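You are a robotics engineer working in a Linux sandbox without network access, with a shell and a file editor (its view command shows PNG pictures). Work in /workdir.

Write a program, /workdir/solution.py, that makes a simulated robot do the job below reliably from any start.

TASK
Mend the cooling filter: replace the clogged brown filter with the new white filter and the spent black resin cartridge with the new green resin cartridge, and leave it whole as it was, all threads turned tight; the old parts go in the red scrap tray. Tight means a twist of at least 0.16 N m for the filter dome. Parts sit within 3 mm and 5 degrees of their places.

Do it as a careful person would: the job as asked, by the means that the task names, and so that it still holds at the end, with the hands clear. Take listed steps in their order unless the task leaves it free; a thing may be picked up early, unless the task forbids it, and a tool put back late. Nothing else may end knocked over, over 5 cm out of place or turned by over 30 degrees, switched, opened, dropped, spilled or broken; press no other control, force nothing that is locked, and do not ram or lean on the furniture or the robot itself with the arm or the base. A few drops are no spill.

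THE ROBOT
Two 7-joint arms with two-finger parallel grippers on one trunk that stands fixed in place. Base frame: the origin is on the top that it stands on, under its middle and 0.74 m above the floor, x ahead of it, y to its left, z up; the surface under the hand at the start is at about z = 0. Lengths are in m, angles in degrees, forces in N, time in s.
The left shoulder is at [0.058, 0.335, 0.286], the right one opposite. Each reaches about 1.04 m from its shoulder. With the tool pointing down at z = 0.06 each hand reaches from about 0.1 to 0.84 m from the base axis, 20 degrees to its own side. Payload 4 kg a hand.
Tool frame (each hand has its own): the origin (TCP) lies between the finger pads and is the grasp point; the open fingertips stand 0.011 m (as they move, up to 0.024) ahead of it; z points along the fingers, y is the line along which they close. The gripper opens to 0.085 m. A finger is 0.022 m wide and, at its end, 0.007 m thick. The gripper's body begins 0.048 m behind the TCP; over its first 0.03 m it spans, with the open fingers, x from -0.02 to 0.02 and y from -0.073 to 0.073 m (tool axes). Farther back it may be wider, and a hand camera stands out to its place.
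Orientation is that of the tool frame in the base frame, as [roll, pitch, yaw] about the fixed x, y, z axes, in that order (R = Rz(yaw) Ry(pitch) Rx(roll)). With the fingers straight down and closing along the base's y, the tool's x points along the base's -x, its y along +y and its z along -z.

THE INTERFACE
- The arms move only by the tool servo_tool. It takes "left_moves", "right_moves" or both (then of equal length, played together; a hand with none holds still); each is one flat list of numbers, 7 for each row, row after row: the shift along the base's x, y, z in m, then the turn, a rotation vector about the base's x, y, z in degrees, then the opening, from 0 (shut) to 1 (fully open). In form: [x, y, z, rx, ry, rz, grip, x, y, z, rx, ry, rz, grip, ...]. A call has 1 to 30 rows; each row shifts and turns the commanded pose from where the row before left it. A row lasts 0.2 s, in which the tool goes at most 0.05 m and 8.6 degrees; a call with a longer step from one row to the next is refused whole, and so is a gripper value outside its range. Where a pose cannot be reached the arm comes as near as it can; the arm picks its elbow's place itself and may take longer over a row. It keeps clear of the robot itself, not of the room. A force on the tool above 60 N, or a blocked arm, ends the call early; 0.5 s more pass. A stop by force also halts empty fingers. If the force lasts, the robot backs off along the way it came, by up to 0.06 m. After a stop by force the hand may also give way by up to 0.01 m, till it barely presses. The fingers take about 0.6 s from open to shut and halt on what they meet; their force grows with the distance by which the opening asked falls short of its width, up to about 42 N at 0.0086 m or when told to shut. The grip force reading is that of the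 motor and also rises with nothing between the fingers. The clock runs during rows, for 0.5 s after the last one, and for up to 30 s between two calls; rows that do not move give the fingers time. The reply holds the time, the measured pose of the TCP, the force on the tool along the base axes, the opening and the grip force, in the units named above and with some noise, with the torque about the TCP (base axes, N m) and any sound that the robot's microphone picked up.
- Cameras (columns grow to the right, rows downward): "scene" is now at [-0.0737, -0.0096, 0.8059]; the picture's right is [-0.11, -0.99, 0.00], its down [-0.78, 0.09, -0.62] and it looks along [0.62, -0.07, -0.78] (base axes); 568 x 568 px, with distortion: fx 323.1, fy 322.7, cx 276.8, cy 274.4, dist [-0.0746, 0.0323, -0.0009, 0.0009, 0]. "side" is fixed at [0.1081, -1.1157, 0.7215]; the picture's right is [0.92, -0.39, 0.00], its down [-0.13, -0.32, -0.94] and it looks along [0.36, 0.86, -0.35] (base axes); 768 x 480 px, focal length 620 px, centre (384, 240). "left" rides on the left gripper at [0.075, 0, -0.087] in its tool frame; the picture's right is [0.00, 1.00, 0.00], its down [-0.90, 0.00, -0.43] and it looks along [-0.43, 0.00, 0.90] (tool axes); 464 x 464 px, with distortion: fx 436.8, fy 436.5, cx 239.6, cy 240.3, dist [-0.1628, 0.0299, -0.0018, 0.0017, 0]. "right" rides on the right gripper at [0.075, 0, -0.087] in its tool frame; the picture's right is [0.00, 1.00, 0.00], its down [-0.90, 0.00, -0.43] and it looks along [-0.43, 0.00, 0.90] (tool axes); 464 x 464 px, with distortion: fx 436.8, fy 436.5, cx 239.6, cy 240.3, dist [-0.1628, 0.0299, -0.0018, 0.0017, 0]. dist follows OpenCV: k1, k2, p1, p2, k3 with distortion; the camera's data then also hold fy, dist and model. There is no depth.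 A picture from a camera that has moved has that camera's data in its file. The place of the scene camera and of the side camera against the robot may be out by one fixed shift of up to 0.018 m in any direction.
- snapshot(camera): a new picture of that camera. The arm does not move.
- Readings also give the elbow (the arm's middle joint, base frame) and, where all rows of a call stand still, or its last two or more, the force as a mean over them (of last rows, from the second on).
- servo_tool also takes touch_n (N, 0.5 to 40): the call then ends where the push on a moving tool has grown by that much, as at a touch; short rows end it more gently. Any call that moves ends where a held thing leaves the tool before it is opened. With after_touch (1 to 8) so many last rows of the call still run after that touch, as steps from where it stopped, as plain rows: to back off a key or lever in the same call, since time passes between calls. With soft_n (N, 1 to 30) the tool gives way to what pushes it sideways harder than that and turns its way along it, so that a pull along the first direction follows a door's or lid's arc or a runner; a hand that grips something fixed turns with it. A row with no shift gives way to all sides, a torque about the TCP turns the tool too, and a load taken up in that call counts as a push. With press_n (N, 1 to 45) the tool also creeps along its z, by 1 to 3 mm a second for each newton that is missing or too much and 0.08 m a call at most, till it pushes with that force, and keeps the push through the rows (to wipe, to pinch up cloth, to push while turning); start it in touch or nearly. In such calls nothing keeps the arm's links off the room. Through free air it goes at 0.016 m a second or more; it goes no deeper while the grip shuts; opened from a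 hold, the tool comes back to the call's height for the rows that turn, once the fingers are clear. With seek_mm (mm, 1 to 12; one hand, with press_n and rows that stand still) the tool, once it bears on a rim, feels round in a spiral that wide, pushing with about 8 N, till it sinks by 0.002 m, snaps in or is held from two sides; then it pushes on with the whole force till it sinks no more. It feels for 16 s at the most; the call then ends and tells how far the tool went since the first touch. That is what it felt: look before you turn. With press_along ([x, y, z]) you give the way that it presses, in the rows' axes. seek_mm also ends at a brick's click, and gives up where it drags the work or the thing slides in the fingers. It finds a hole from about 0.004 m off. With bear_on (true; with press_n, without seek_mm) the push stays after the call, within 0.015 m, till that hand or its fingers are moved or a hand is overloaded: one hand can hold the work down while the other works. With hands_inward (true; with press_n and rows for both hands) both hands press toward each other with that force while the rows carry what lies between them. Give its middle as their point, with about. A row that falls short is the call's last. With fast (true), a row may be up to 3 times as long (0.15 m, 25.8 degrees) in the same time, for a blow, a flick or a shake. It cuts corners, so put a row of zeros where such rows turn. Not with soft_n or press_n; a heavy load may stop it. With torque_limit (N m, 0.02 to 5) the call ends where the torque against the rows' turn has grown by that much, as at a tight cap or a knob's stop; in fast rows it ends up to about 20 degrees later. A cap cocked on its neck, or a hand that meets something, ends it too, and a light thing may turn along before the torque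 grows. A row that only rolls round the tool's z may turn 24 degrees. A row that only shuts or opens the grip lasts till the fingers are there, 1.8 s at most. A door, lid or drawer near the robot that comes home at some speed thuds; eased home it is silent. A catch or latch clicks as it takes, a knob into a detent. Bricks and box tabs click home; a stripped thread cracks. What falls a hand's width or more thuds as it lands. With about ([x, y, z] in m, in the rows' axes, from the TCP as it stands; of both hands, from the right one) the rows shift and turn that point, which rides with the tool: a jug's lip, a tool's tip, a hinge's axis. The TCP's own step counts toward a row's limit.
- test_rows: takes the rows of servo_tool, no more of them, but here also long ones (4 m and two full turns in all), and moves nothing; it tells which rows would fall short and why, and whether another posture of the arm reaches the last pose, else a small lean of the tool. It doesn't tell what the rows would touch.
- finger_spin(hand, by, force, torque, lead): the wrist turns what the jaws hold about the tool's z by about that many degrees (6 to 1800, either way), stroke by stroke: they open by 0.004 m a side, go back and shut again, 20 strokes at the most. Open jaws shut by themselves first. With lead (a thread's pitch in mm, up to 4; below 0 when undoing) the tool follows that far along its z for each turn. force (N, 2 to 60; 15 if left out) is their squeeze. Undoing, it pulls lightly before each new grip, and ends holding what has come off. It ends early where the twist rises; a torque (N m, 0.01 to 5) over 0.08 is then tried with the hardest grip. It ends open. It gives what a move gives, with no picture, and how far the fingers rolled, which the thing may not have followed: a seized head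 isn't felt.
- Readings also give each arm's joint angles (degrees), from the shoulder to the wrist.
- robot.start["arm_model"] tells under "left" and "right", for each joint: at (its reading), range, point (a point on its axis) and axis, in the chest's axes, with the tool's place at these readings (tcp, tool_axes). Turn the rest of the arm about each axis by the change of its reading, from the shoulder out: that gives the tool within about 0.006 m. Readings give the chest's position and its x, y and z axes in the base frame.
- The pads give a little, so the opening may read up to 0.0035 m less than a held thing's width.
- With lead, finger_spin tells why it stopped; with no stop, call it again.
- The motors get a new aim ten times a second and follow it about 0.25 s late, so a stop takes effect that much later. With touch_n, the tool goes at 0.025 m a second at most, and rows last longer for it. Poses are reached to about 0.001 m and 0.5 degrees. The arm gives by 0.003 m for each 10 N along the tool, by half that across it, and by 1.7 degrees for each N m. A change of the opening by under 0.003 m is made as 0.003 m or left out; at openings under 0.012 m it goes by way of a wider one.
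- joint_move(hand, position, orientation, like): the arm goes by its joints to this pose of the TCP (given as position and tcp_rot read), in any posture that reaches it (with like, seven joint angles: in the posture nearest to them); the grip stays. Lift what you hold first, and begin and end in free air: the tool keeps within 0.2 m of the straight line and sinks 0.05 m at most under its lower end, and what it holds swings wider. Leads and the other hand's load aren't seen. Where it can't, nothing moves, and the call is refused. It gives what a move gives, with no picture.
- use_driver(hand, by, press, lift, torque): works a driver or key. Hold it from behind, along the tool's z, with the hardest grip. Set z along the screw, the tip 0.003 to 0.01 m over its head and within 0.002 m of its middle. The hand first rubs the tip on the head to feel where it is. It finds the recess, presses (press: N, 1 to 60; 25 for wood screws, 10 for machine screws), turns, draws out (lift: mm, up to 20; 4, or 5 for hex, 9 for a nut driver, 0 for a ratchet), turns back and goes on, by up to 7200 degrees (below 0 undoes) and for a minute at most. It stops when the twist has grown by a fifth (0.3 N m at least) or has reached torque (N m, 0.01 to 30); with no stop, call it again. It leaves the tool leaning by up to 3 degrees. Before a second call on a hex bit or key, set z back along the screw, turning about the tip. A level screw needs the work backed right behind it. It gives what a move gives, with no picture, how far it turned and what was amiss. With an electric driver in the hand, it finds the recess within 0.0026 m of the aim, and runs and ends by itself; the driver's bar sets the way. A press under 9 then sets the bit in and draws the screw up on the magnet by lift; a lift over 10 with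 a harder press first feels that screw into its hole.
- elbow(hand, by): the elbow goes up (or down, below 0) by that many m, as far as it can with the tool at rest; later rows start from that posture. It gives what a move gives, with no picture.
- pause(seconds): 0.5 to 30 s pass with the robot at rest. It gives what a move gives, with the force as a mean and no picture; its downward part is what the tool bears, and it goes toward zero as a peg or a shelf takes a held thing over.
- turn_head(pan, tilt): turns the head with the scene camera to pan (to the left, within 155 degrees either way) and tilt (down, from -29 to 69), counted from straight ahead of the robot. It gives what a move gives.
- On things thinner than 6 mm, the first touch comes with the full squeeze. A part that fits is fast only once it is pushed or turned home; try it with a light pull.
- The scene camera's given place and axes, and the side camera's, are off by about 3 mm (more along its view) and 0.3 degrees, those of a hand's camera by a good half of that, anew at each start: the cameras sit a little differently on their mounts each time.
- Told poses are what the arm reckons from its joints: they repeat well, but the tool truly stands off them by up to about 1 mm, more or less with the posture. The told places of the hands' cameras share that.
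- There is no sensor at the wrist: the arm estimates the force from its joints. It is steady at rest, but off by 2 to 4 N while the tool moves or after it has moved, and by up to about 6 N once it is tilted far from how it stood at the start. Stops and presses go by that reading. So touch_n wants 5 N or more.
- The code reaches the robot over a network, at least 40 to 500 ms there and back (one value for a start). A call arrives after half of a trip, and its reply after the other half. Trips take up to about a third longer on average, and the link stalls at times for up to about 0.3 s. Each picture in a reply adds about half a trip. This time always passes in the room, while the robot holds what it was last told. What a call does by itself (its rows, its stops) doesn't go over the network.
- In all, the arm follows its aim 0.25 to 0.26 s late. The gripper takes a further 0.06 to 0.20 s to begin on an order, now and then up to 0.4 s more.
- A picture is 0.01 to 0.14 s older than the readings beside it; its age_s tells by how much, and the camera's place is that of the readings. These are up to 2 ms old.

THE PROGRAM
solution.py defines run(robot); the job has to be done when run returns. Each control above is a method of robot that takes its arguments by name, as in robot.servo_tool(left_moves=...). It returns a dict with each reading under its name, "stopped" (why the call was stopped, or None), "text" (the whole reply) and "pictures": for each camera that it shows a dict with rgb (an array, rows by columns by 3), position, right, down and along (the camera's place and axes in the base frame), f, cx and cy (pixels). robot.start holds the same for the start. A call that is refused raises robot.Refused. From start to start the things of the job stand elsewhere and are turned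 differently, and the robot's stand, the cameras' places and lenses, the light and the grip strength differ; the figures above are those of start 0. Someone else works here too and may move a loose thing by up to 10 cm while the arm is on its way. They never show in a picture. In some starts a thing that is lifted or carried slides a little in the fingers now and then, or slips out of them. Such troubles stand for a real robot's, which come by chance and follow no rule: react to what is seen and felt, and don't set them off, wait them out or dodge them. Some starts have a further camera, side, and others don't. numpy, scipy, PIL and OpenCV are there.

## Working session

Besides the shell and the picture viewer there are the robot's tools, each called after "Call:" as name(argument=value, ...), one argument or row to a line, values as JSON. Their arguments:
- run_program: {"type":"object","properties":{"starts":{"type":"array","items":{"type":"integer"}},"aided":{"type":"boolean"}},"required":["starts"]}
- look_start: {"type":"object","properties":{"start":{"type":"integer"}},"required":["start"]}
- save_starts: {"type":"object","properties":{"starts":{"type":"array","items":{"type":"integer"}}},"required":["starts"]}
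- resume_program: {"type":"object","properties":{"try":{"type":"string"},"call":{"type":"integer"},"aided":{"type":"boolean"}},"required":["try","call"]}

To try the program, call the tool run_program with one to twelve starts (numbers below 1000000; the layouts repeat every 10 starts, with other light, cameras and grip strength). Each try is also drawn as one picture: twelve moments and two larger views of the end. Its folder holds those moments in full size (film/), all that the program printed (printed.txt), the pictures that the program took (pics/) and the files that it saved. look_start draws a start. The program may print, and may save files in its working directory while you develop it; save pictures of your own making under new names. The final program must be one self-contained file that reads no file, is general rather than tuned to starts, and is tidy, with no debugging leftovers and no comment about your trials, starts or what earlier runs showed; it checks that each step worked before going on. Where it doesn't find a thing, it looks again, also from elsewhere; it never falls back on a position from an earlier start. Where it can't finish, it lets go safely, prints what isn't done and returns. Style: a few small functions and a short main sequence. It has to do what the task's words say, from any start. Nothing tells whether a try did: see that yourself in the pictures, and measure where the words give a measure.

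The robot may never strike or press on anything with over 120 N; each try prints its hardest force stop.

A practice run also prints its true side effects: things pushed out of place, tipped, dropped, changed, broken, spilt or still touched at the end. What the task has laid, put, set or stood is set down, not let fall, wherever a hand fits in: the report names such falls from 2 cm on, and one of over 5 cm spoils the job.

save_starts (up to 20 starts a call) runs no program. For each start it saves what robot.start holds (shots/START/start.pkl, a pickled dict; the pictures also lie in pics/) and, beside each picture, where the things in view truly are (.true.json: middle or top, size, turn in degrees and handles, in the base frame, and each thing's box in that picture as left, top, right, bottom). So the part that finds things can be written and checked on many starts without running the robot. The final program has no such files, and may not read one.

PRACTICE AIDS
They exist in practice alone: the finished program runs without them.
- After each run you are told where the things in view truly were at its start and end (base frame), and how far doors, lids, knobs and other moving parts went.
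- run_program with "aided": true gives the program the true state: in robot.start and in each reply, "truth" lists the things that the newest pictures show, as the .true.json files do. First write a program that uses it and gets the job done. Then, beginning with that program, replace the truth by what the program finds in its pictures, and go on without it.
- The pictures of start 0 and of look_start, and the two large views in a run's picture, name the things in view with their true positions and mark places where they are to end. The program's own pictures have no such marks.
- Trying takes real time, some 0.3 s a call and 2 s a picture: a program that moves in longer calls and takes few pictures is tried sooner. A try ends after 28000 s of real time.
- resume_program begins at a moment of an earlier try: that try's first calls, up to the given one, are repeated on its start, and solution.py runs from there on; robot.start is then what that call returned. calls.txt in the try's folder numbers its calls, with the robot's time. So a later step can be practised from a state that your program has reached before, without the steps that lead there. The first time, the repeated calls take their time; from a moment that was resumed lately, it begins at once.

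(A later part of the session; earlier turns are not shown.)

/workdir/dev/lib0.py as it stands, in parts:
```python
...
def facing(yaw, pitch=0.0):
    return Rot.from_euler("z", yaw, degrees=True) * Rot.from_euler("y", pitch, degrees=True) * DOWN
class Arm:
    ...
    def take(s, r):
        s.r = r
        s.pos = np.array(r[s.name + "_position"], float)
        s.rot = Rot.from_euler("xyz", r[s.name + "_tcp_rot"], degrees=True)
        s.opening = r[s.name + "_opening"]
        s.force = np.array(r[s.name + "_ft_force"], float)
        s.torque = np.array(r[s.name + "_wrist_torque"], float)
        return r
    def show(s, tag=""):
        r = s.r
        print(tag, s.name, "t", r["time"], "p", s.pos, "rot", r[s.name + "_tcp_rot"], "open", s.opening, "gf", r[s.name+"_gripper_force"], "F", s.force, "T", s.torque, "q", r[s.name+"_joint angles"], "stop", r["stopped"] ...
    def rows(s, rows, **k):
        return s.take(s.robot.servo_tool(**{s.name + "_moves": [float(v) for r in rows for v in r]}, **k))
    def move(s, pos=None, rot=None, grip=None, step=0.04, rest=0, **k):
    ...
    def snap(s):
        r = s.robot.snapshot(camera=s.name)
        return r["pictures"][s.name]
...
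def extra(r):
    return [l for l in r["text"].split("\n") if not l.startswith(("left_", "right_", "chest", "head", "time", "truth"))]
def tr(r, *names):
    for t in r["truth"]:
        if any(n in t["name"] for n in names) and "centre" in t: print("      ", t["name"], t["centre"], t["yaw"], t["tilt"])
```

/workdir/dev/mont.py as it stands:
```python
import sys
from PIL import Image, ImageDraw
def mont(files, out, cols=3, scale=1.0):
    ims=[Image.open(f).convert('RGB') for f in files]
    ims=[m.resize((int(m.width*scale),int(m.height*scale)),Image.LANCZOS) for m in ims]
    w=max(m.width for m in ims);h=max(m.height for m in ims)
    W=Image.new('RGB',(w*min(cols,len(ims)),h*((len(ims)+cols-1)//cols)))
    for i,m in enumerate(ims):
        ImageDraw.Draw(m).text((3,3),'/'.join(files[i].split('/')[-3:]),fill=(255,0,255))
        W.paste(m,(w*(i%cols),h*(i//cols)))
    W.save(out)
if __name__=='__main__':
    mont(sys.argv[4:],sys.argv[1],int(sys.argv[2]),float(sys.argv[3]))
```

Call:
resume_program(
  try="005_start0",
  call=56,
  aided=true,
)

```text
start 0: the program ran to its end; ended at 229 s after 36 calls; force stops 0; side effects: none; picture: runs/006_start0/film.png
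truly, at the start (base frame, m): cooling filter block middle [0.486, -0.047, 0.074], turned 112.0 degrees; new white filter middle [0.466, -0.336, 0.047], turned 68.0 degrees; new green resin cartridge middle [0.493, -0.269, 0.047], turned 68.0 degrees; filter dome middle [0.501, -0.105, 0.095], turned 112.0 degrees; filter dome middle [0.455, 0.006, 0.095], turned 112.0 degrees; yellow locking bar middle [0.478, -0.05, 0.148], turned 112.0 degrees; clogged brown filter middle [0.501, -0.105, 0.081], turned 112.0 degrees; spent black resin cartridge middle [0.455, 0.006, 0.081], turned 112.0 degrees; red scrap tray top [0.516, 0.221, 0.004], turned 91.0 degrees; red scrap tray middle [0.516, 0.221, 0.018], turned 91.0 degrees; spares tray middle [0.48, -0.302, 0.007], turned 68.0 degrees; cooling filter leaflet middle [0.17, -0.056, 0.133], turned 87.0 degrees
truly, at the end (base frame, m): cooling filter block middle [0.486, -0.047, 0.074], turned 112.0 degrees; new white filter middle [0.466, -0.336, 0.047], turned 68.0 degrees; new green resin cartridge middle [0.493, -0.269, 0.047], turned 68.0 degrees; filter dome middle [0.579, -0.202, 0.057], turned 146.0 degrees; filter dome middle [0.456, 0.005, 0.095], turned 112.0 degrees; yellow locking bar middle [0.33, -0.4, 0.017], turned 91.0 degrees; clogged brown filter middle [0.601, -0.38, 0.043], turned 112.0 degrees; spent black resin cartridge middle [0.456, 0.005, 0.081], turned 112.0 degrees; red scrap tray top [0.516, 0.221, 0.004], turned 91.0 degrees; spares tray middle [0.48, -0.302, 0.007], turned 68.0 degrees; red scrap tray middle [0.516, 0.221, 0.018], turned 91.0 degrees; cooling filter leaflet middle [0.17, -0.056, 0.133], turned 87.0 degrees
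 -0.1059  0.1178] rot [180.0, 0.1, 180.0] open 0.0372 gf 42.0 F [-0.6  0.8 -2. ] T [-0.26 -0.15  0.12] q [0.9, 44.8, -44.5, 91.3, 35.4, 58.7, 124.0] stop None
lift right t 207.6 p [ 0.5008 -0.1059  0.1196] rot [180.0, 0.1, 180.0] open 0.0372 gf 42.1 F [-0.7  0.9 -2.9] T [-0.13 -0.15  0.1 ] q [0.8, 44.7, -44.6, 91.3, 35.2, 58.9, 124.1] stop None
[]
lift right t 208.8 p [ 0.501  -0.106   0.1215] rot [180.0, 0.1, 180.0] open 0.0372 gf 41.7 F [-0.3  1.1 -3.4] T [-0.19 -0.15 -0.04] q [0.7, 44.5, -44.7, 91.1, 35.1, 59.1, 124.2] stop None
[]
lift right t 209.9 p [ 0.5011 -0.1056  0.1242] rot [180.0, 0.1, 180.0] open 0.0372 gf 41.4 F [-0.4  0.3 -3.5] T [-0.05 -0.1  -0.11] q [0.6, 44.3, -44.8, 91.0, 34.9, 59.5, 124.4] stop None
[]
lift right t 211.1 p [ 0.5012 -0.1058  0.1263] rot [180.0, 0.1, 180.0] open 0.0372 gf 42.2 F [-0.5  0.3 -2.4] T [ 0.   -0.16 -0.11] q [0.6, 44.2, -44.9, 90.8, 34.8, 59.7, 124.5] stop None
[]
       cooling filter block [0.486, -0.047, 0.074] 112.0 0
       clogged brown filter [0.501, -0.106, 0.089] 112.0 0
 right t 212.6 p [ 0.5008 -0.1053  0.1599] rot [180.0, 0.1, 180.0] open 0.0372 gf 41.9 F [-0.5  0.4 -1.6] T [-0.01 -0.21 -0.06] q [-0.1, 41.7, -46.7, 88.3, 32.6, 64.2, 126.3] stop None
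 right t 214.0 p [ 0.5007 -0.1057  0.2305] rot [180.0, 0.1, 180.0] open 0.0372 gf 41.7 F [ 0.3  0.  -2.3] T [-0.06 -0.05  0.08] q [-1.1, 37.3, -49.4, 81.6, 28.6, 74.0, 129.7] stop None
 right t 216.7 p [ 0.5994 -0.3802  0.2291] rot [180.0, 0.1, 180.0] open 0.0372 gf 41.2 F [-0.7  0.2 -1.7] T [-0.05 -0.02 -0.02] q [-29.2, 43.2, -48.4, 70.9, 31.5, 78.8, 163.1] stop None
 right t 218.5 p [ 0.6002 -0.3801  0.0998] rot [180.0, 0.1, 180.0] open 0.0372 gf 41.9 F [ 0.1 -1.1 -1. ] T [ 0.22 -0.06 -0.1 ] q [-28.4, 51.2, -43.6, 81.7, 37.5, 62.0, 157.8] stop None
touch right t 220.3 p [ 0.6009 -0.3798  0.0798] rot [180.0, 0.1, 180.0] open 0.0372 gf 41.6 F [ 0.9  0.9 -0.3] T [-0.26  0.13  0.13] q [-27.9, 52.8, -42.6, 82.5, 38.7, 59.8, 156.9] stop stopped in row 6 (right hand): the force on the tool changed by as much as was asked; the commanded pose now lies on the row's line, as far along as the tool got
 right t 225.9 p [ 0.5403 -0.1053  0.1995] rot [-180.0, 0.1, 180.0] open 0.0852 gf 0.0 F [ 0.5  0.3 -1.2] T [-0.33  0.02  0.1 ] q [0.9, 42.7, -45.9, 76.9, 30.7, 72.8, 132.1] stop None
 right t 227.6 p [ 0.5212 -0.1255  0.0995] rot [-180.0, 0.1, 180.0] open 0.0852 gf 0.1 F [-0.9  1.  -2.1] T [-0.29 -0.17 -0.06] q [-0.6, 46.8, -42.2, 90.4, 35.8, 56.9, 127.3] stop None
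```

```bash
cd /workdir; cat runs/006_start0/calls.txt | tail -37| tr '\n' ';'; head -8 runs/006_start0/printed.txt | cut -c1-250; python3 dev/mont.py tmp/a.png 4 1 $(ls runs/006_start0/pics/*right.png | tail -n 13 | sed -n '1,4p;5p;7p;9,13p')
```

```text
56 190.2 s finger_spin;57 191.9 s servo_tool;58 192.0 s snapshot;59 193.4 s servo_tool;60 193.4 s snapshot;61 195.2 s servo_tool;62 197.1 s servo_tool;63 197.2 s snapshot;64 198.8 s servo_tool;65 200.4 s servo_tool;66 200.4 s snapshot;67 202.2 s servo_tool;68 202.3 s snapshot;69 204.3 s servo_tool;70 204.3 s snapshot;71 206.3 s servo_tool;72 206.4 s snapshot;73 207.6 s servo_tool;74 208.8 s servo_tool;75 209.9 s servo_tool;76 211.1 s servo_tool;77 211.2 s snapshot;78 212.6 s servo_tool;79 212.6 s snapshot;80 214.0 s servo_tool;81 214.1 s snapshot;82 216.7 s servo_tool;83 218.5 s servo_tool;84 220.3 s servo_tool;85 221.9 s servo_tool;86 223.3 s servo_tool;87 223.3 s snapshot;88 225.9 s servo_tool;89 226.0 s snapshot;90 227.6 s servo_tool;91 227.6 s snapshot;92 229.2 s servo_tool; right t 191.9 p [ 0.5016 -0.1049  0.2683] rot [179.4, 0.7, -179.2] open 0.0392 gf 41.4 F [ 0.  -0.4 -1.4] T [-0.1   0.01  0.08] q [-2.1, 35.5, -51.8, 77.8, 27.8, 78.8, 131.6] stop None
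 right t 195.2 p [ 0.5796 -0.1997  0.1356] rot [180.0, 0.1, 179.9] open 0.0392 gf 41.6 F [-0.2  0.3 -2.1] T [-0.13 -0.16  0.04] q [-10.1, 48.0, -45.5, 81.0, 35.6, 65.7, 139.4] stop None
touch right t 197.1 p [ 0.5806 -0.2     0.1158] rot [180.0, 0.1, 180.0] open 0.0392 gf 41.5 F [-1.2 -0.4 -0.2] T [-0.13 -0.2  -0.08] q [-9.7, 49.5, -44.6, 82.2, 36.7, 63.3, 138.6] stop stopped in row 7 (right hand): the force on the tool changed by a
["right joints allow a turn about the tool's z of: [360.0, -50.0]", "stopped in row 7 (right hand): the force on the tool changed by as much as was asked; the commanded pose now lies on the row's line, as far along as the tool got"]
 right t 198.8 p [ 0.5806 -0.2     0.1158] rot [180.0, 0.1, 180.0] open 0.064 gf 0.1 F [-0.8 -0.2 -0.4] T [-0.14 -0.24 -0.09] q [-9.7, 49.5, -44.6, 82.2, 36.7, 63.3, 138.6] stop None
 right t 204.3 p [ 0.5009 -0.1059  0.1178] rot [180.0, 0.1, 180.0] open 0.06 gf 0.1 F [-0.9  1.1 -2.6] T [-0.24 -0.2   0.13] q [0.8, 44.8, -44.5, 91.4, 35.4, 58.6, 124.0] stop None
closed right t 206.3 p [ 0.5009 -0.1059  0.1178] rot [180.0, 0.1, 180.0] open 0.0372 gf 42.0 F [-0.6  0.8 -2. ] T [-0.26 -0.15  0.12] q [0.9, 44.8, -44.5, 91.3, 35.4, 58.7, 124.0] stop None
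lift right t 207.6 p [ 0.5008 -0.1059  0.1196] rot [180.0, 0.1, 180.0] open 0.0372 gf 42.1 F [-0.7  0.9 -2.9] T [-0.13 -0.15  0.1 ] q [0.8, 44.7, -44.6, 91.3, 35.2, 58.9, 124.1] stop None
```

View /workdir/tmp/a.png

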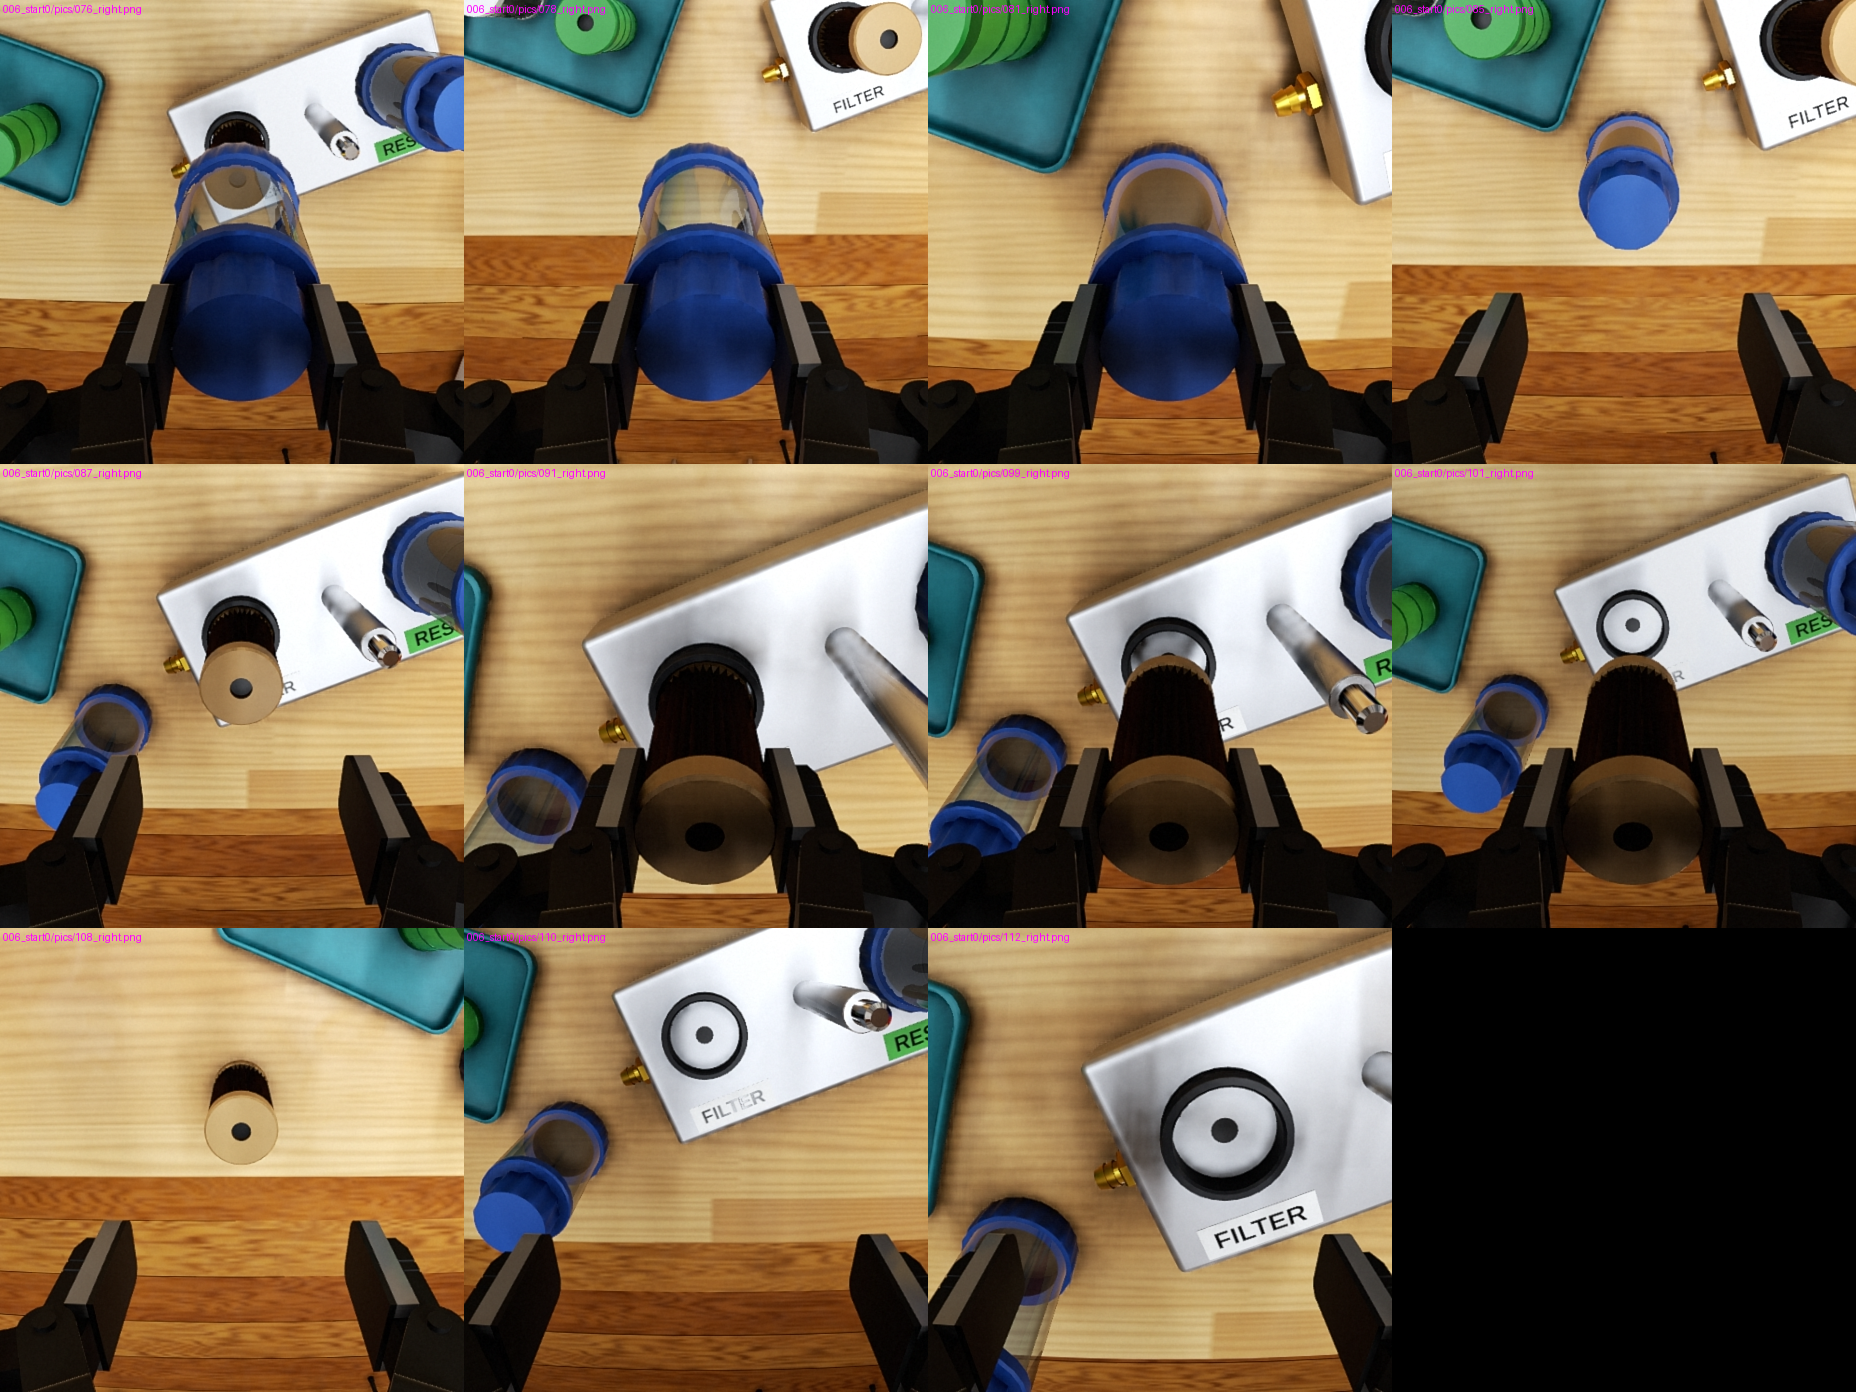

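```bash
cd /workdir; cat > dev/camtools.py <<'EOF'
import json, numpy as np, cv2
from PIL import Image
def load(path):
    p = json.load(open(path.replace('.png', '.json')))
    p = {k: (np.array(v, float) if isinstance(v, list) else v) for k, v in p.items()}
    p['rgb'] = np.array(Image.open(path).convert('RGB'))
    return p
def K(p): return np.array([[p['f'], 0, p['cx']], [0, p.get('fy', p['f']), p['cy']], [0, 0, 1]])
def proj(p, X):
    X = np.atleast_2d(X) - p['position']
    c = np.c_[X @ p['right'], X @ p['down'], X @ p['along']]
    return cv2.projectPoints(c, np.zeros(3), np.zeros(3), K(p), np.array(p.get('dist', np.zeros(5)), float))[0][:, 0]
def topview(p, c, z, half, res=0.0002):
    g = np.arange(-half, half + 1e-9, res)
    Y, X = np.meshgrid(g + c[1], g + c[0])
    uv = proj(p, np.c_[X.ravel(), Y.ravel(), np.full(X.size, z)]).reshape(*X.shape, 2).astype(np.float32)
    return cv2.remap(p['rgb'], uv[..., 0], uv[..., 1], cv2.INTER_CUBIC)
def circ(c, r, z, n=72):
    a = np.linspace(0, 2 * np.pi, n)
    return np.c_[c[0] + r * np.cos(a), c[1] + r * np.sin(a), np.full(n, z)]
def draw(p, curves, s=3, crop=None):
    im = cv2.resize(p['rgb'], None, fx=s, fy=s, interpolation=cv2.INTER_CUBIC)
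    for X, col in curves:
        for q in (proj(p, X) + 0.5) * s - 0.5:
            cv2.circle(im, (int(round(q[0])), int(round(q[1]))), 1, col, -1)
    if crop: im = im[crop[1] * s:crop[3] * s, crop[0] * s:crop[2] * s]
    return im
EOF
python3 -c "
import sys; sys.path.insert(0,'dev')
from camtools import *
c=(0.5008,-0.1057)
out=[]
for f,cr in (('112',(210,120,390,300)),('110',(180,50,300,170))):
    p=load(f'runs/006_start0/pics/{f}_right.png')
    im=draw(p,[(circ(c,0.024,0.050),(255,0,0)),(circ(c,0.020,0.050),(0,255,0)),(circ(c,0.024,0.038),(255,255,0)),(circ(c,0.020,0.038),(0,255,255)),(circ(c,0.0045,0.038),(255,0,255))],s=4 if f=='112' else 6,crop=cr)
    out.append(im)
Image.fromarray(np.hstack(out)).save('tmp/a.png')
"
cat > dev/e6.py <<'EOF'
def run(robot):
    R, L = Arm(robot, "right"), Arm(robot, "left")
    d = np.array([0.501, -0.1055, 0.0])
    w = np.array([0.466, -0.336, 0.0])
    R.move(w + [0, 0, 0.18], facing(-22+0), grip=0.7, rest=2); R.snap()
    R.move(w + [0, 0, 0.084], rest=2, step=0.02); R.show(); R.snap()
    R.move(grip=0, rest=2); R.show("closed"); R.snap()
    R.move(w + [0, 0, 0.22]); R.snap()
    R.move(d + [0, 0, 0.22], facing(0)); R.snap()
    R.move(d + [0, 0, 0.14], rest=2); R.show(); R.snap()
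    R.move(d + [0, 0, 0.11], touch_n=6, step=0.005); R.show("touch"); print(extra(R.r)); R.snap()
    R.move(grip=0.7, rest=2); R.move(d + [0, 0, 0.21]); tr(robot.snapshot(camera="right"), "white", "block")
    p = np.array([0.579, -0.202, 0.0])
    R.move(p + [0, 0, 0.21], grip=0.75); R.move(p + [0, 0, 0.117], step=0.02, rest=2); R.move(grip=0, rest=2); R.show("closed"); R.snap()
    R.move(p + [0, 0, 0.26]); R.move(d + [0, 0, 0.26], rest=2); R.snap()
    R.move(d + [0, 0, 0.24], step=0.01, touch_n=6); R.show(); R.snap()
    R.move(d + [0, 0, 0.18], step=0.01, touch_n=6); R.show(); R.snap()
    R.move(d + [0, 0, 0.15], step=0.003, touch_n=6); R.show("touch"); print(extra(R.r)); tr(robot.snapshot(camera="right"), "white", "block", "dome")
    for i in range(6):
        r = R.take(robot.finger_spin(hand="right", by=360, force=30, lead=3, torque=0.3)); R.show("spin"); print(extra(r)); 
        s = robot.snapshot(camera="right"); tr(s, "dome", "block")
        if r["stopped"]: break
EOF
cat dev/lib0.py dev/e6.py > solution.py
```

```text
(no output)
```

View /workdir/tmp/a.png

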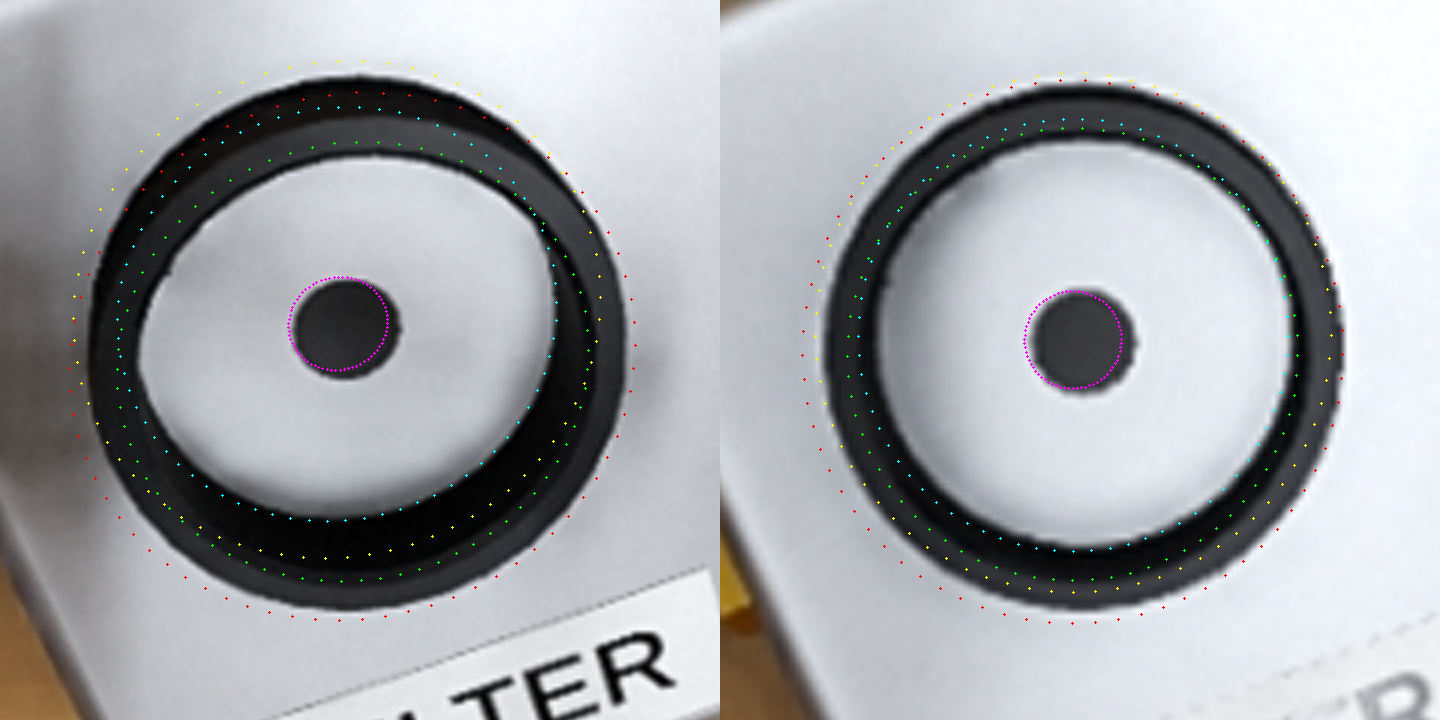

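Call:
resume_program(
  try="006_start0",
  call=92,
  aided=true,
)

```text
start 0: the program ran to its end; ended at 348 s after 36 calls; force stops 0; side effects: none; picture: runs/007_start0/film.png
truly, at the start (base frame, m): cooling filter block middle [0.486, -0.047, 0.074], turned 112.0 degrees; new white filter middle [0.466, -0.336, 0.047], turned 68.0 degrees; new green resin cartridge middle [0.493, -0.269, 0.047], turned 68.0 degrees; filter dome middle [0.501, -0.105, 0.095], turned 112.0 degrees; filter dome middle [0.455, 0.006, 0.095], turned 112.0 degrees; yellow locking bar middle [0.478, -0.05, 0.148], turned 112.0 degrees; clogged brown filter middle [0.501, -0.105, 0.081], turned 112.0 degrees; spent black resin cartridge middle [0.455, 0.006, 0.081], turned 112.0 degrees; red scrap tray top [0.516, 0.221, 0.004], turned 91.0 degrees; red scrap tray middle [0.516, 0.221, 0.018], turned 91.0 degrees; spares tray middle [0.48, -0.302, 0.007], turned 68.0 degrees; cooling filter leaflet middle [0.17, -0.056, 0.133], turned 87.0 degrees
truly, at the end (base frame, m): cooling filter block middle [0.486, -0.047, 0.074], turned 112.0 degrees; new white filter middle [0.501, -0.107, 0.081], turned 90.0 degrees; new green resin cartridge middle [0.493, -0.269, 0.047], turned 68.0 degrees; filter dome middle [0.501, -0.106, 0.095], turned 146.0 degrees; filter dome middle [0.456, 0.005, 0.095], turned 112.0 degrees; yellow locking bar middle [0.33, -0.4, 0.017], turned 91.0 degrees; clogged brown filter middle [0.601, -0.38, 0.043], turned 112.0 degrees; spent black resin cartridge middle [0.456, 0.005, 0.081], turned 112.0 degrees; red scrap tray top [0.516, 0.221, 0.004], turned 91.0 degrees; spares tray middle [0.48, -0.302, 0.007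], turned 68.0 degrees; red scrap tray middle [0.516, 0.221, 0.018], turned 91.0 degrees; cooling filter leaflet middle [0.17, -0.056, 0.133], turned 87.0 degrees
0.1  -0.13] q [-9.6, 48.8, -43.7, 82.5, 35.6, 63.1, 139.4] stop None
 right t 255.1 p [ 0.5014 -0.1057  0.24  ] rot [179.9, -0.1, 179.9] open 0.0392 gf 42.4 F [ 0.   1.1 -1.9] T [-0.19 -0.03  0.05] q [-0.7, 36.6, -48.5, 80.3, 27.4, 75.3, 130.8] stop None
 right t 258.1 p [ 0.5006 -0.1054  0.1795] rot [179.9, -0.1, 179.9] open 0.0392 gf 42.0 F [ 0.7  0.8 -1.6] T [-0.23  0.21  0.26] q [0.0, 40.0, -46.4, 86.6, 30.4, 66.5, 128.0] stop None
touch right t 260.3 p [ 0.5008 -0.1052  0.165 ] rot [180.0, 0.0, 179.9] open 0.0392 gf 41.2 F [-0.8  0.6 -0.7] T [-0.36 -0.07  0.  ] q [0.3, 41.0, -45.7, 87.8, 31.3, 64.6, 127.2] stop stopped in row 8 (right hand): the force on the tool changed by as much as was asked; the commanded pose now lies on the row's line, as far along as the tool got
["right joints allow a turn about the tool's z of: [360.0, -70.0]", "stopped in row 8 (right hand): the force on the tool changed by as much as was asked; the commanded pose now lies on the row's line, as far along as the tool got"]
       cooling filter block [0.486, -0.047, 0.074] 112.0 0
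       new white filter [0.501, -0.107, 0.081] 90.0 0
       filter dome [0.501, -0.106, 0.104] 146.0 0
       filter dome [0.456, 0.005, 0.095] 112.0 0
spin right t 283.2 p [ 0.5012 -0.1051  0.1625] rot [179.9, 0.0, 0.0] open 0.058 gf 0.0 F [ 1.5  1.1 -1.6] T [-0.41  0.19  0.15] q [27.1, 33.0, 0.2, 89.0, -0.1, 58.0, -26.8] stop None
['fingers rolled: 360.0', 'strokes: 3']
       cooling filter block [0.486, -0.047, 0.074] 112.0 0
       filter dome [0.501, -0.106, 0.101] 146.0 0
       filter dome [0.456, 0.005, 0.095] 112.0 0
spin right t 306.7 p [ 0.5014 -0.1052  0.1599] rot [-180.0, 0.2, -179.8] open 0.058 gf 0.0 F [ 0.   0.2 -2. ] T [-0.14 -0.09 -0.02] q [59.2, 41.9, 55.5, 90.8, -36.8, 66.9, -175.5] stop None
['fingers rolled: 360.0', 'strokes: 3']
       cooling filter block [0.486, -0.047, 0.074] 112.0 0
       filter dome [0.501, -0.106, 0.098] 146.0 0
       filter dome [0.456, 0.005, 0.095] 112.0 0
spin right t 348.1 p [ 0.5009 -0.1055  0.1578] rot [-179.4, 0.1, -120.5] open 0.0584 gf 0.0 F [-0.7  0.  -0.4] T [-0.13 -0.08 -0.04] q [51.3, 36.8, 39.2, 91.1, -25.2, 60.8, -125.9] stop the twist at the wrist rose to the torque asked for
['fingers rolled: 322.0', 'strokes: 4', 'stopped: the twist at the wrist rose to the torque asked for']
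       cooling filter block [0.486, -0.047, 0.074] 112.0 0
       filter dome [0.501, -0.106, 0.095] 146.0 0
       filter dome [0.456, 0.005, 0.095] 112.0 0
```

```bash
cd /workdir; tail -3 runs/007_start0/calls.txt; cat > dev/e7.py <<'EOF'
def run(robot):
    R, L = Arm(robot, "right"), Arm(robot, "left")
    d = np.array([0.501, -0.1055, 0.0])
    R.move(d + [0, 0, 0.156], facing(0), rest=2); R.move(None, facing(-60), rest=2); R.move(None, facing(-40), rest=2); R.show()
    R.move(grip=0, rest=2); R.show("closed")
    for i in range(14):
        R.rows([[0,0,0,0,0,1.5,0]]+[[0]*7]*2); print("undo", R.r["right_tcp_rot"][2], R.torque, extra(R.r)[1:])
    tr(robot.snapshot(camera="right"), "dome", "block")
    for i in range(30):
        R.rows([[0,0,0,0,0,-1.5,0]]+[[0]*7]*2); print("tighten", R.r["right_tcp_rot"][2], R.torque, extra(R.r)[1:])
        if i % 5 == 4: tr(robot.snapshot(camera="right"), "dome", "block")
EOF
cat dev/lib0.py dev/e7.py > solution.py
```

```text
126 306.8 s snapshot
127 348.1 s finger_spin
128 348.2 s snapshot
```

Call:
resume_program(
  try="007_start0",
  call=127,
  aided=true,
)

```text
start 0: the program ran to its end; ended at 406 s after 55 calls; force stops 0; side effects: cf dome0 is still touched; picture: runs/008_start0/film.png
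truly, at the start (base frame, m): cooling filter block middle [0.486, -0.047, 0.074], turned 112.0 degrees; new white filter middle [0.466, -0.336, 0.047], turned 68.0 degrees; new green resin cartridge middle [0.493, -0.269, 0.047], turned 68.0 degrees; filter dome middle [0.501, -0.105, 0.095], turned 112.0 degrees; filter dome middle [0.455, 0.006, 0.095], turned 112.0 degrees; yellow locking bar middle [0.478, -0.05, 0.148], turned 112.0 degrees; clogged brown filter middle [0.501, -0.105, 0.081], turned 112.0 degrees; spent black resin cartridge middle [0.455, 0.006, 0.081], turned 112.0 degrees; red scrap tray top [0.516, 0.221, 0.004], turned 91.0 degrees; red scrap tray middle [0.516, 0.221, 0.018], turned 91.0 degrees; spares tray middle [0.48, -0.302, 0.007], turned 68.0 degrees; cooling filter leaflet middle [0.17, -0.056, 0.133], turned 87.0 degrees
truly, at the end (base frame, m): cooling filter block middle [0.487, -0.053, 0.077], turned 105.0 degrees; new white filter middle [0.495, -0.114, 0.083], turned 83.0 degrees; new green resin cartridge middle [0.493, -0.269, 0.047], turned 68.0 degrees; filter dome middle [0.494, -0.113, 0.097], turned 138.0 degrees; filter dome middle [0.462, 0.003, 0.098], turned 105.0 degrees; yellow locking bar middle [0.33, -0.4, 0.017], turned 91.0 degrees; clogged brown filter middle [0.601, -0.38, 0.043], turned 112.0 degrees; spent black resin cartridge middle [0.463, 0.003, 0.083], turned 105.0 degrees; red scrap tray top [0.516, 0.221, 0.004], turned 91.0 degrees; spares tray middle [0.48, -0.302, 0.007], turned 68.0 degrees; red scrap tray middle [0.516, 0.221, 0.018], turned 91.0 degrees; cooling filter leaflet middle [0.17, -0.056, 0.133], turned 87.0 degrees
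.26 -0.02 -0.21] []
undo 162.8 [-0.31  0.17 -0.07] []
undo 164.4 [-0.39 -0.18 -0.07] []
undo 166.1 [-0.4  -0.18 -0.2 ] []
undo 167.8 [-0.21 -0.16 -0.28] []
undo 169.1 [-0.26  0.38 -0.17] []
undo 170.7 [-0.29  0.4  -0.26] []
undo 172.1 [-0.3   0.25 -0.33] []
undo 173.6 [-0.34  0.05 -0.31] []
       cooling filter block [0.485, -0.047, 0.074] 111.0 0
       filter dome [0.499, -0.106, 0.095] 162.0 0
       filter dome [0.456, 0.006, 0.095] 111.0 0
tighten 172.9 [-0.29  0.16 -0.03] []
tighten 171.5 [-0.23  0.42  0.  ] []
tighten 170.1 [-0.29  0.32  0.07] []
tighten 168.6 [-0.29  0.15  0.11] []
tighten 167.1 [-0.08  0.46  0.22] []
       cooling filter block [0.485, -0.047, 0.074] 111.0 0
       filter dome [0.499, -0.106, 0.095] 156.0 0
       filter dome [0.456, 0.006, 0.095] 111.0 0
tighten 165.6 [-0.23  0.56  0.19] []
tighten 163.9 [-0.17  0.38  0.22] []
tighten 162.7 [-0.28  0.21  0.27] []
tighten 161.0 [-0.36  0.12  0.23] []
tighten 159.9 [-0.22  0.38  0.32] []
       cooling filter block [0.485, -0.047, 0.074] 111.0 0
       filter dome [0.499, -0.106, 0.095] 149.0 0
       filter dome [0.456, 0.006, 0.095] 111.0 0
tighten 158.2 [-0.26 -0.03  0.32] []
tighten 156.6 [-0.21  0.38  0.24] []
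tighten 155.0 [0.03 0.18 0.23] []
tighten 154.6 [0.   0.21 0.6 ] []
tighten 154.5 [ 0.08 -0.05  0.74] []
       cooling filter block [0.485, -0.047, 0.074] 111.0 0
       filter dome [0.499, -0.106, 0.095] 144.0 0
       filter dome [0.456, 0.006, 0.095] 111.0 0
tighten 154.4 [ 0.06 -0.01  0.73] []
tighten 153.7 [-0.1   0.13  0.67] []
tighten 153.6 [-0.2  -0.01  0.66] []
tighten 153.0 [-0.11  0.19  0.71] []
tighten 152.8 [-0.12 -0.08  0.52] []
       cooling filter block [0.484, -0.049, 0.074] 110.0 1
       filter dome [0.497, -0.108, 0.095] 143.0 1
       filter dome [0.456, 0.005, 0.095] 110.0 1
tighten 152.2 [-0.14  0.    0.39] []
tighten 151.7 [ 0.1  -0.22  0.44] []
tighten 151.1 [ 0.23 -0.07  0.33] []
tighten 150.7 [ 0.17 -0.18  0.29] []
tighten 150.3 [ 0.19 -0.25  0.24] []
       cooling filter block [0.486, -0.05, 0.075] 107.0 3
       filter dome [0.495, -0.11, 0.096] 140.0 3
       filter dome [0.459, 0.004, 0.096] 107.0 3
tighten 149.5 [ 0.17 -0.22 -0.1 ] []
tighten 149.1 [ 0.24 -0.2  -0.08] []
tighten 148.8 [ 0.16 -0.21 -0.05] []
tighten 148.5 [ 0.21 -0.34 -0.03] []
tighten 148.2 [ 0.25 -0.31 -0.03] []
       cooling filter block [0.487, -0.053, 0.077] 105.0 4
       filter dome [0.494, -0.113, 0.097] 138.0 4
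       filter dome [0.462, 0.003, 0.098] 105.0 4
```

```bash
cd /workdir; cat runs/008_start0/printed.txt | cut -c1-200
```

```text
 right t 353.4 p [ 0.5011 -0.1063  0.158 ] rot [179.7, 0.3, 154.7] open 0.0392 gf 41.6 F [ 1.1 -0.3  3.7] T [0.02 0.06 0.92] q [63.8, 83.5, 117.9, 91.7, -82.2, 117.3, -174.0] stop None
closed right t 354.6 p [ 0.501  -0.1063  0.158 ] rot [179.7, 0.3, 154.7] open 0.0392 gf 41.9 F [ 1.1 -0.3  3.7] T [0.01 0.06 0.91] q [63.8, 83.5, 117.9, 91.7, -82.2, 117.3, -174.0] stop None
undo 154.7 [-0.15 -0.04  0.17] []
undo 155.5 [-0.07  0.06 -0.3 ] []
undo 156.9 [-0.06  0.13 -0.25] []
undo 158.4 [-0.08  0.09 -0.25] []
undo 159.9 [-0.12 -0.06 -0.26] []
undo 161.3 [-0.26 -0.02 -0.21] []
undo 162.8 [-0.31  0.17 -0.07] []
undo 164.4 [-0.39 -0.18 -0.07] []
undo 166.1 [-0.4  -0.18 -0.2 ] []
undo 167.8 [-0.21 -0.16 -0.28] []
undo 169.1 [-0.26  0.38 -0.17] []
undo 170.7 [-0.29  0.4  -0.26] []
undo 172.1 [-0.3   0.25 -0.33] []
undo 173.6 [-0.34  0.05 -0.31] []
       cooling filter block [0.485, -0.047, 0.074] 111.0 0
       filter dome [0.499, -0.106, 0.095] 162.0 0
       filter dome [0.456, 0.006, 0.095] 111.0 0
tighten 172.9 [-0.29  0.16 -0.03] []
tighten 171.5 [-0.23  0.42  0.  ] []
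tighten 170.1 [-0.29  0.32  0.07] []
tighten 168.6 [-0.29  0.15  0.11] []
tighten 167.1 [-0.08  0.46  0.22] []
       cooling filter block [0.485, -0.047, 0.074] 111.0 0
       filter dome [0.499, -0.106, 0.095] 156.0 0
       filter dome [0.456, 0.006, 0.095] 111.0 0
tighten 165.6 [-0.23  0.56  0.19] []
tighten 163.9 [-0.17  0.38  0.22] []
tighten 162.7 [-0.28  0.21  0.27] []
tighten 161.0 [-0.36  0.12  0.23] []
tighten 159.9 [-0.22  0.38  0.32] []
       cooling filter block [0.485, -0.047, 0.074] 111.0 0
       filter dome [0.499, -0.106, 0.095] 149.0 0
       filter dome [0.456, 0.006, 0.095] 111.0 0
tighten 158.2 [-0.26 -0.03  0.32] []
tighten 156.6 [-0.21  0.38  0.24] []
tighten 155.0 [0.03 0.18 0.23] []
tighten 154.6 [0.   0.21 0.6 ] []
tighten 154.5 [ 0.08 -0.05  0.74] []
       cooling filter block [0.485, -0.047, 0.074] 111.0 0
       filter dome [0.499, -0.106, 0.095] 144.0 0
       filter dome [0.456, 0.006, 0.095] 111.0 0
tighten 154.4 [ 0.06 -0.01  0.73] []
tighten 153.7 [-0.1   0.13  0.67] []
tighten 153.6 [-0.2  -0.01  0.66] []
tighten 153.0 [-0.11  0.19  0.71] []
tighten 152.8 [-0.12 -0.08  0.52] []
       cooling filter block [0.484, -0.049, 0.074] 110.0 1
       filter dome [0.497, -0.108, 0.095] 143.0 1
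       filter dome [0.456, 0.005, 0.095] 110.0 1
tighten 152.2 [-0.14  0.    0.39] []
tighten 151.7 [ 0.1  -0.22  0.44] []
tighten 151.1 [ 0.23 -0.07  0.33] []
tighten 150.7 [ 0.17 -0.18  0.29] []
tighten 150.3 [ 0.19 -0.25  0.24] []
       cooling filter block [0.486, -0.05, 0.075] 107.0 3
       filter dome [0.495, -0.11, 0.096] 140.0 3
       filter dome [0.459, 0.004, 0.096] 107.0 3
tighten 149.5 [ 0.17 -0.22 -0.1 ] []
tighten 149.1 [ 0.24 -0.2  -0.08] []
tighten 148.8 [ 0.16 -0.21 -0.05] []
tighten 148.5 [ 0.21 -0.34 -0.03] []
tighten 148.2 [ 0.25 -0.31 -0.03] []
       cooling filter block [0.487, -0.053, 0.077] 105.0 4
       filter dome [0.494, -0.113, 0.097] 138.0 4
       filter dome [0.462, 0.003, 0.098] 105.0 4
```

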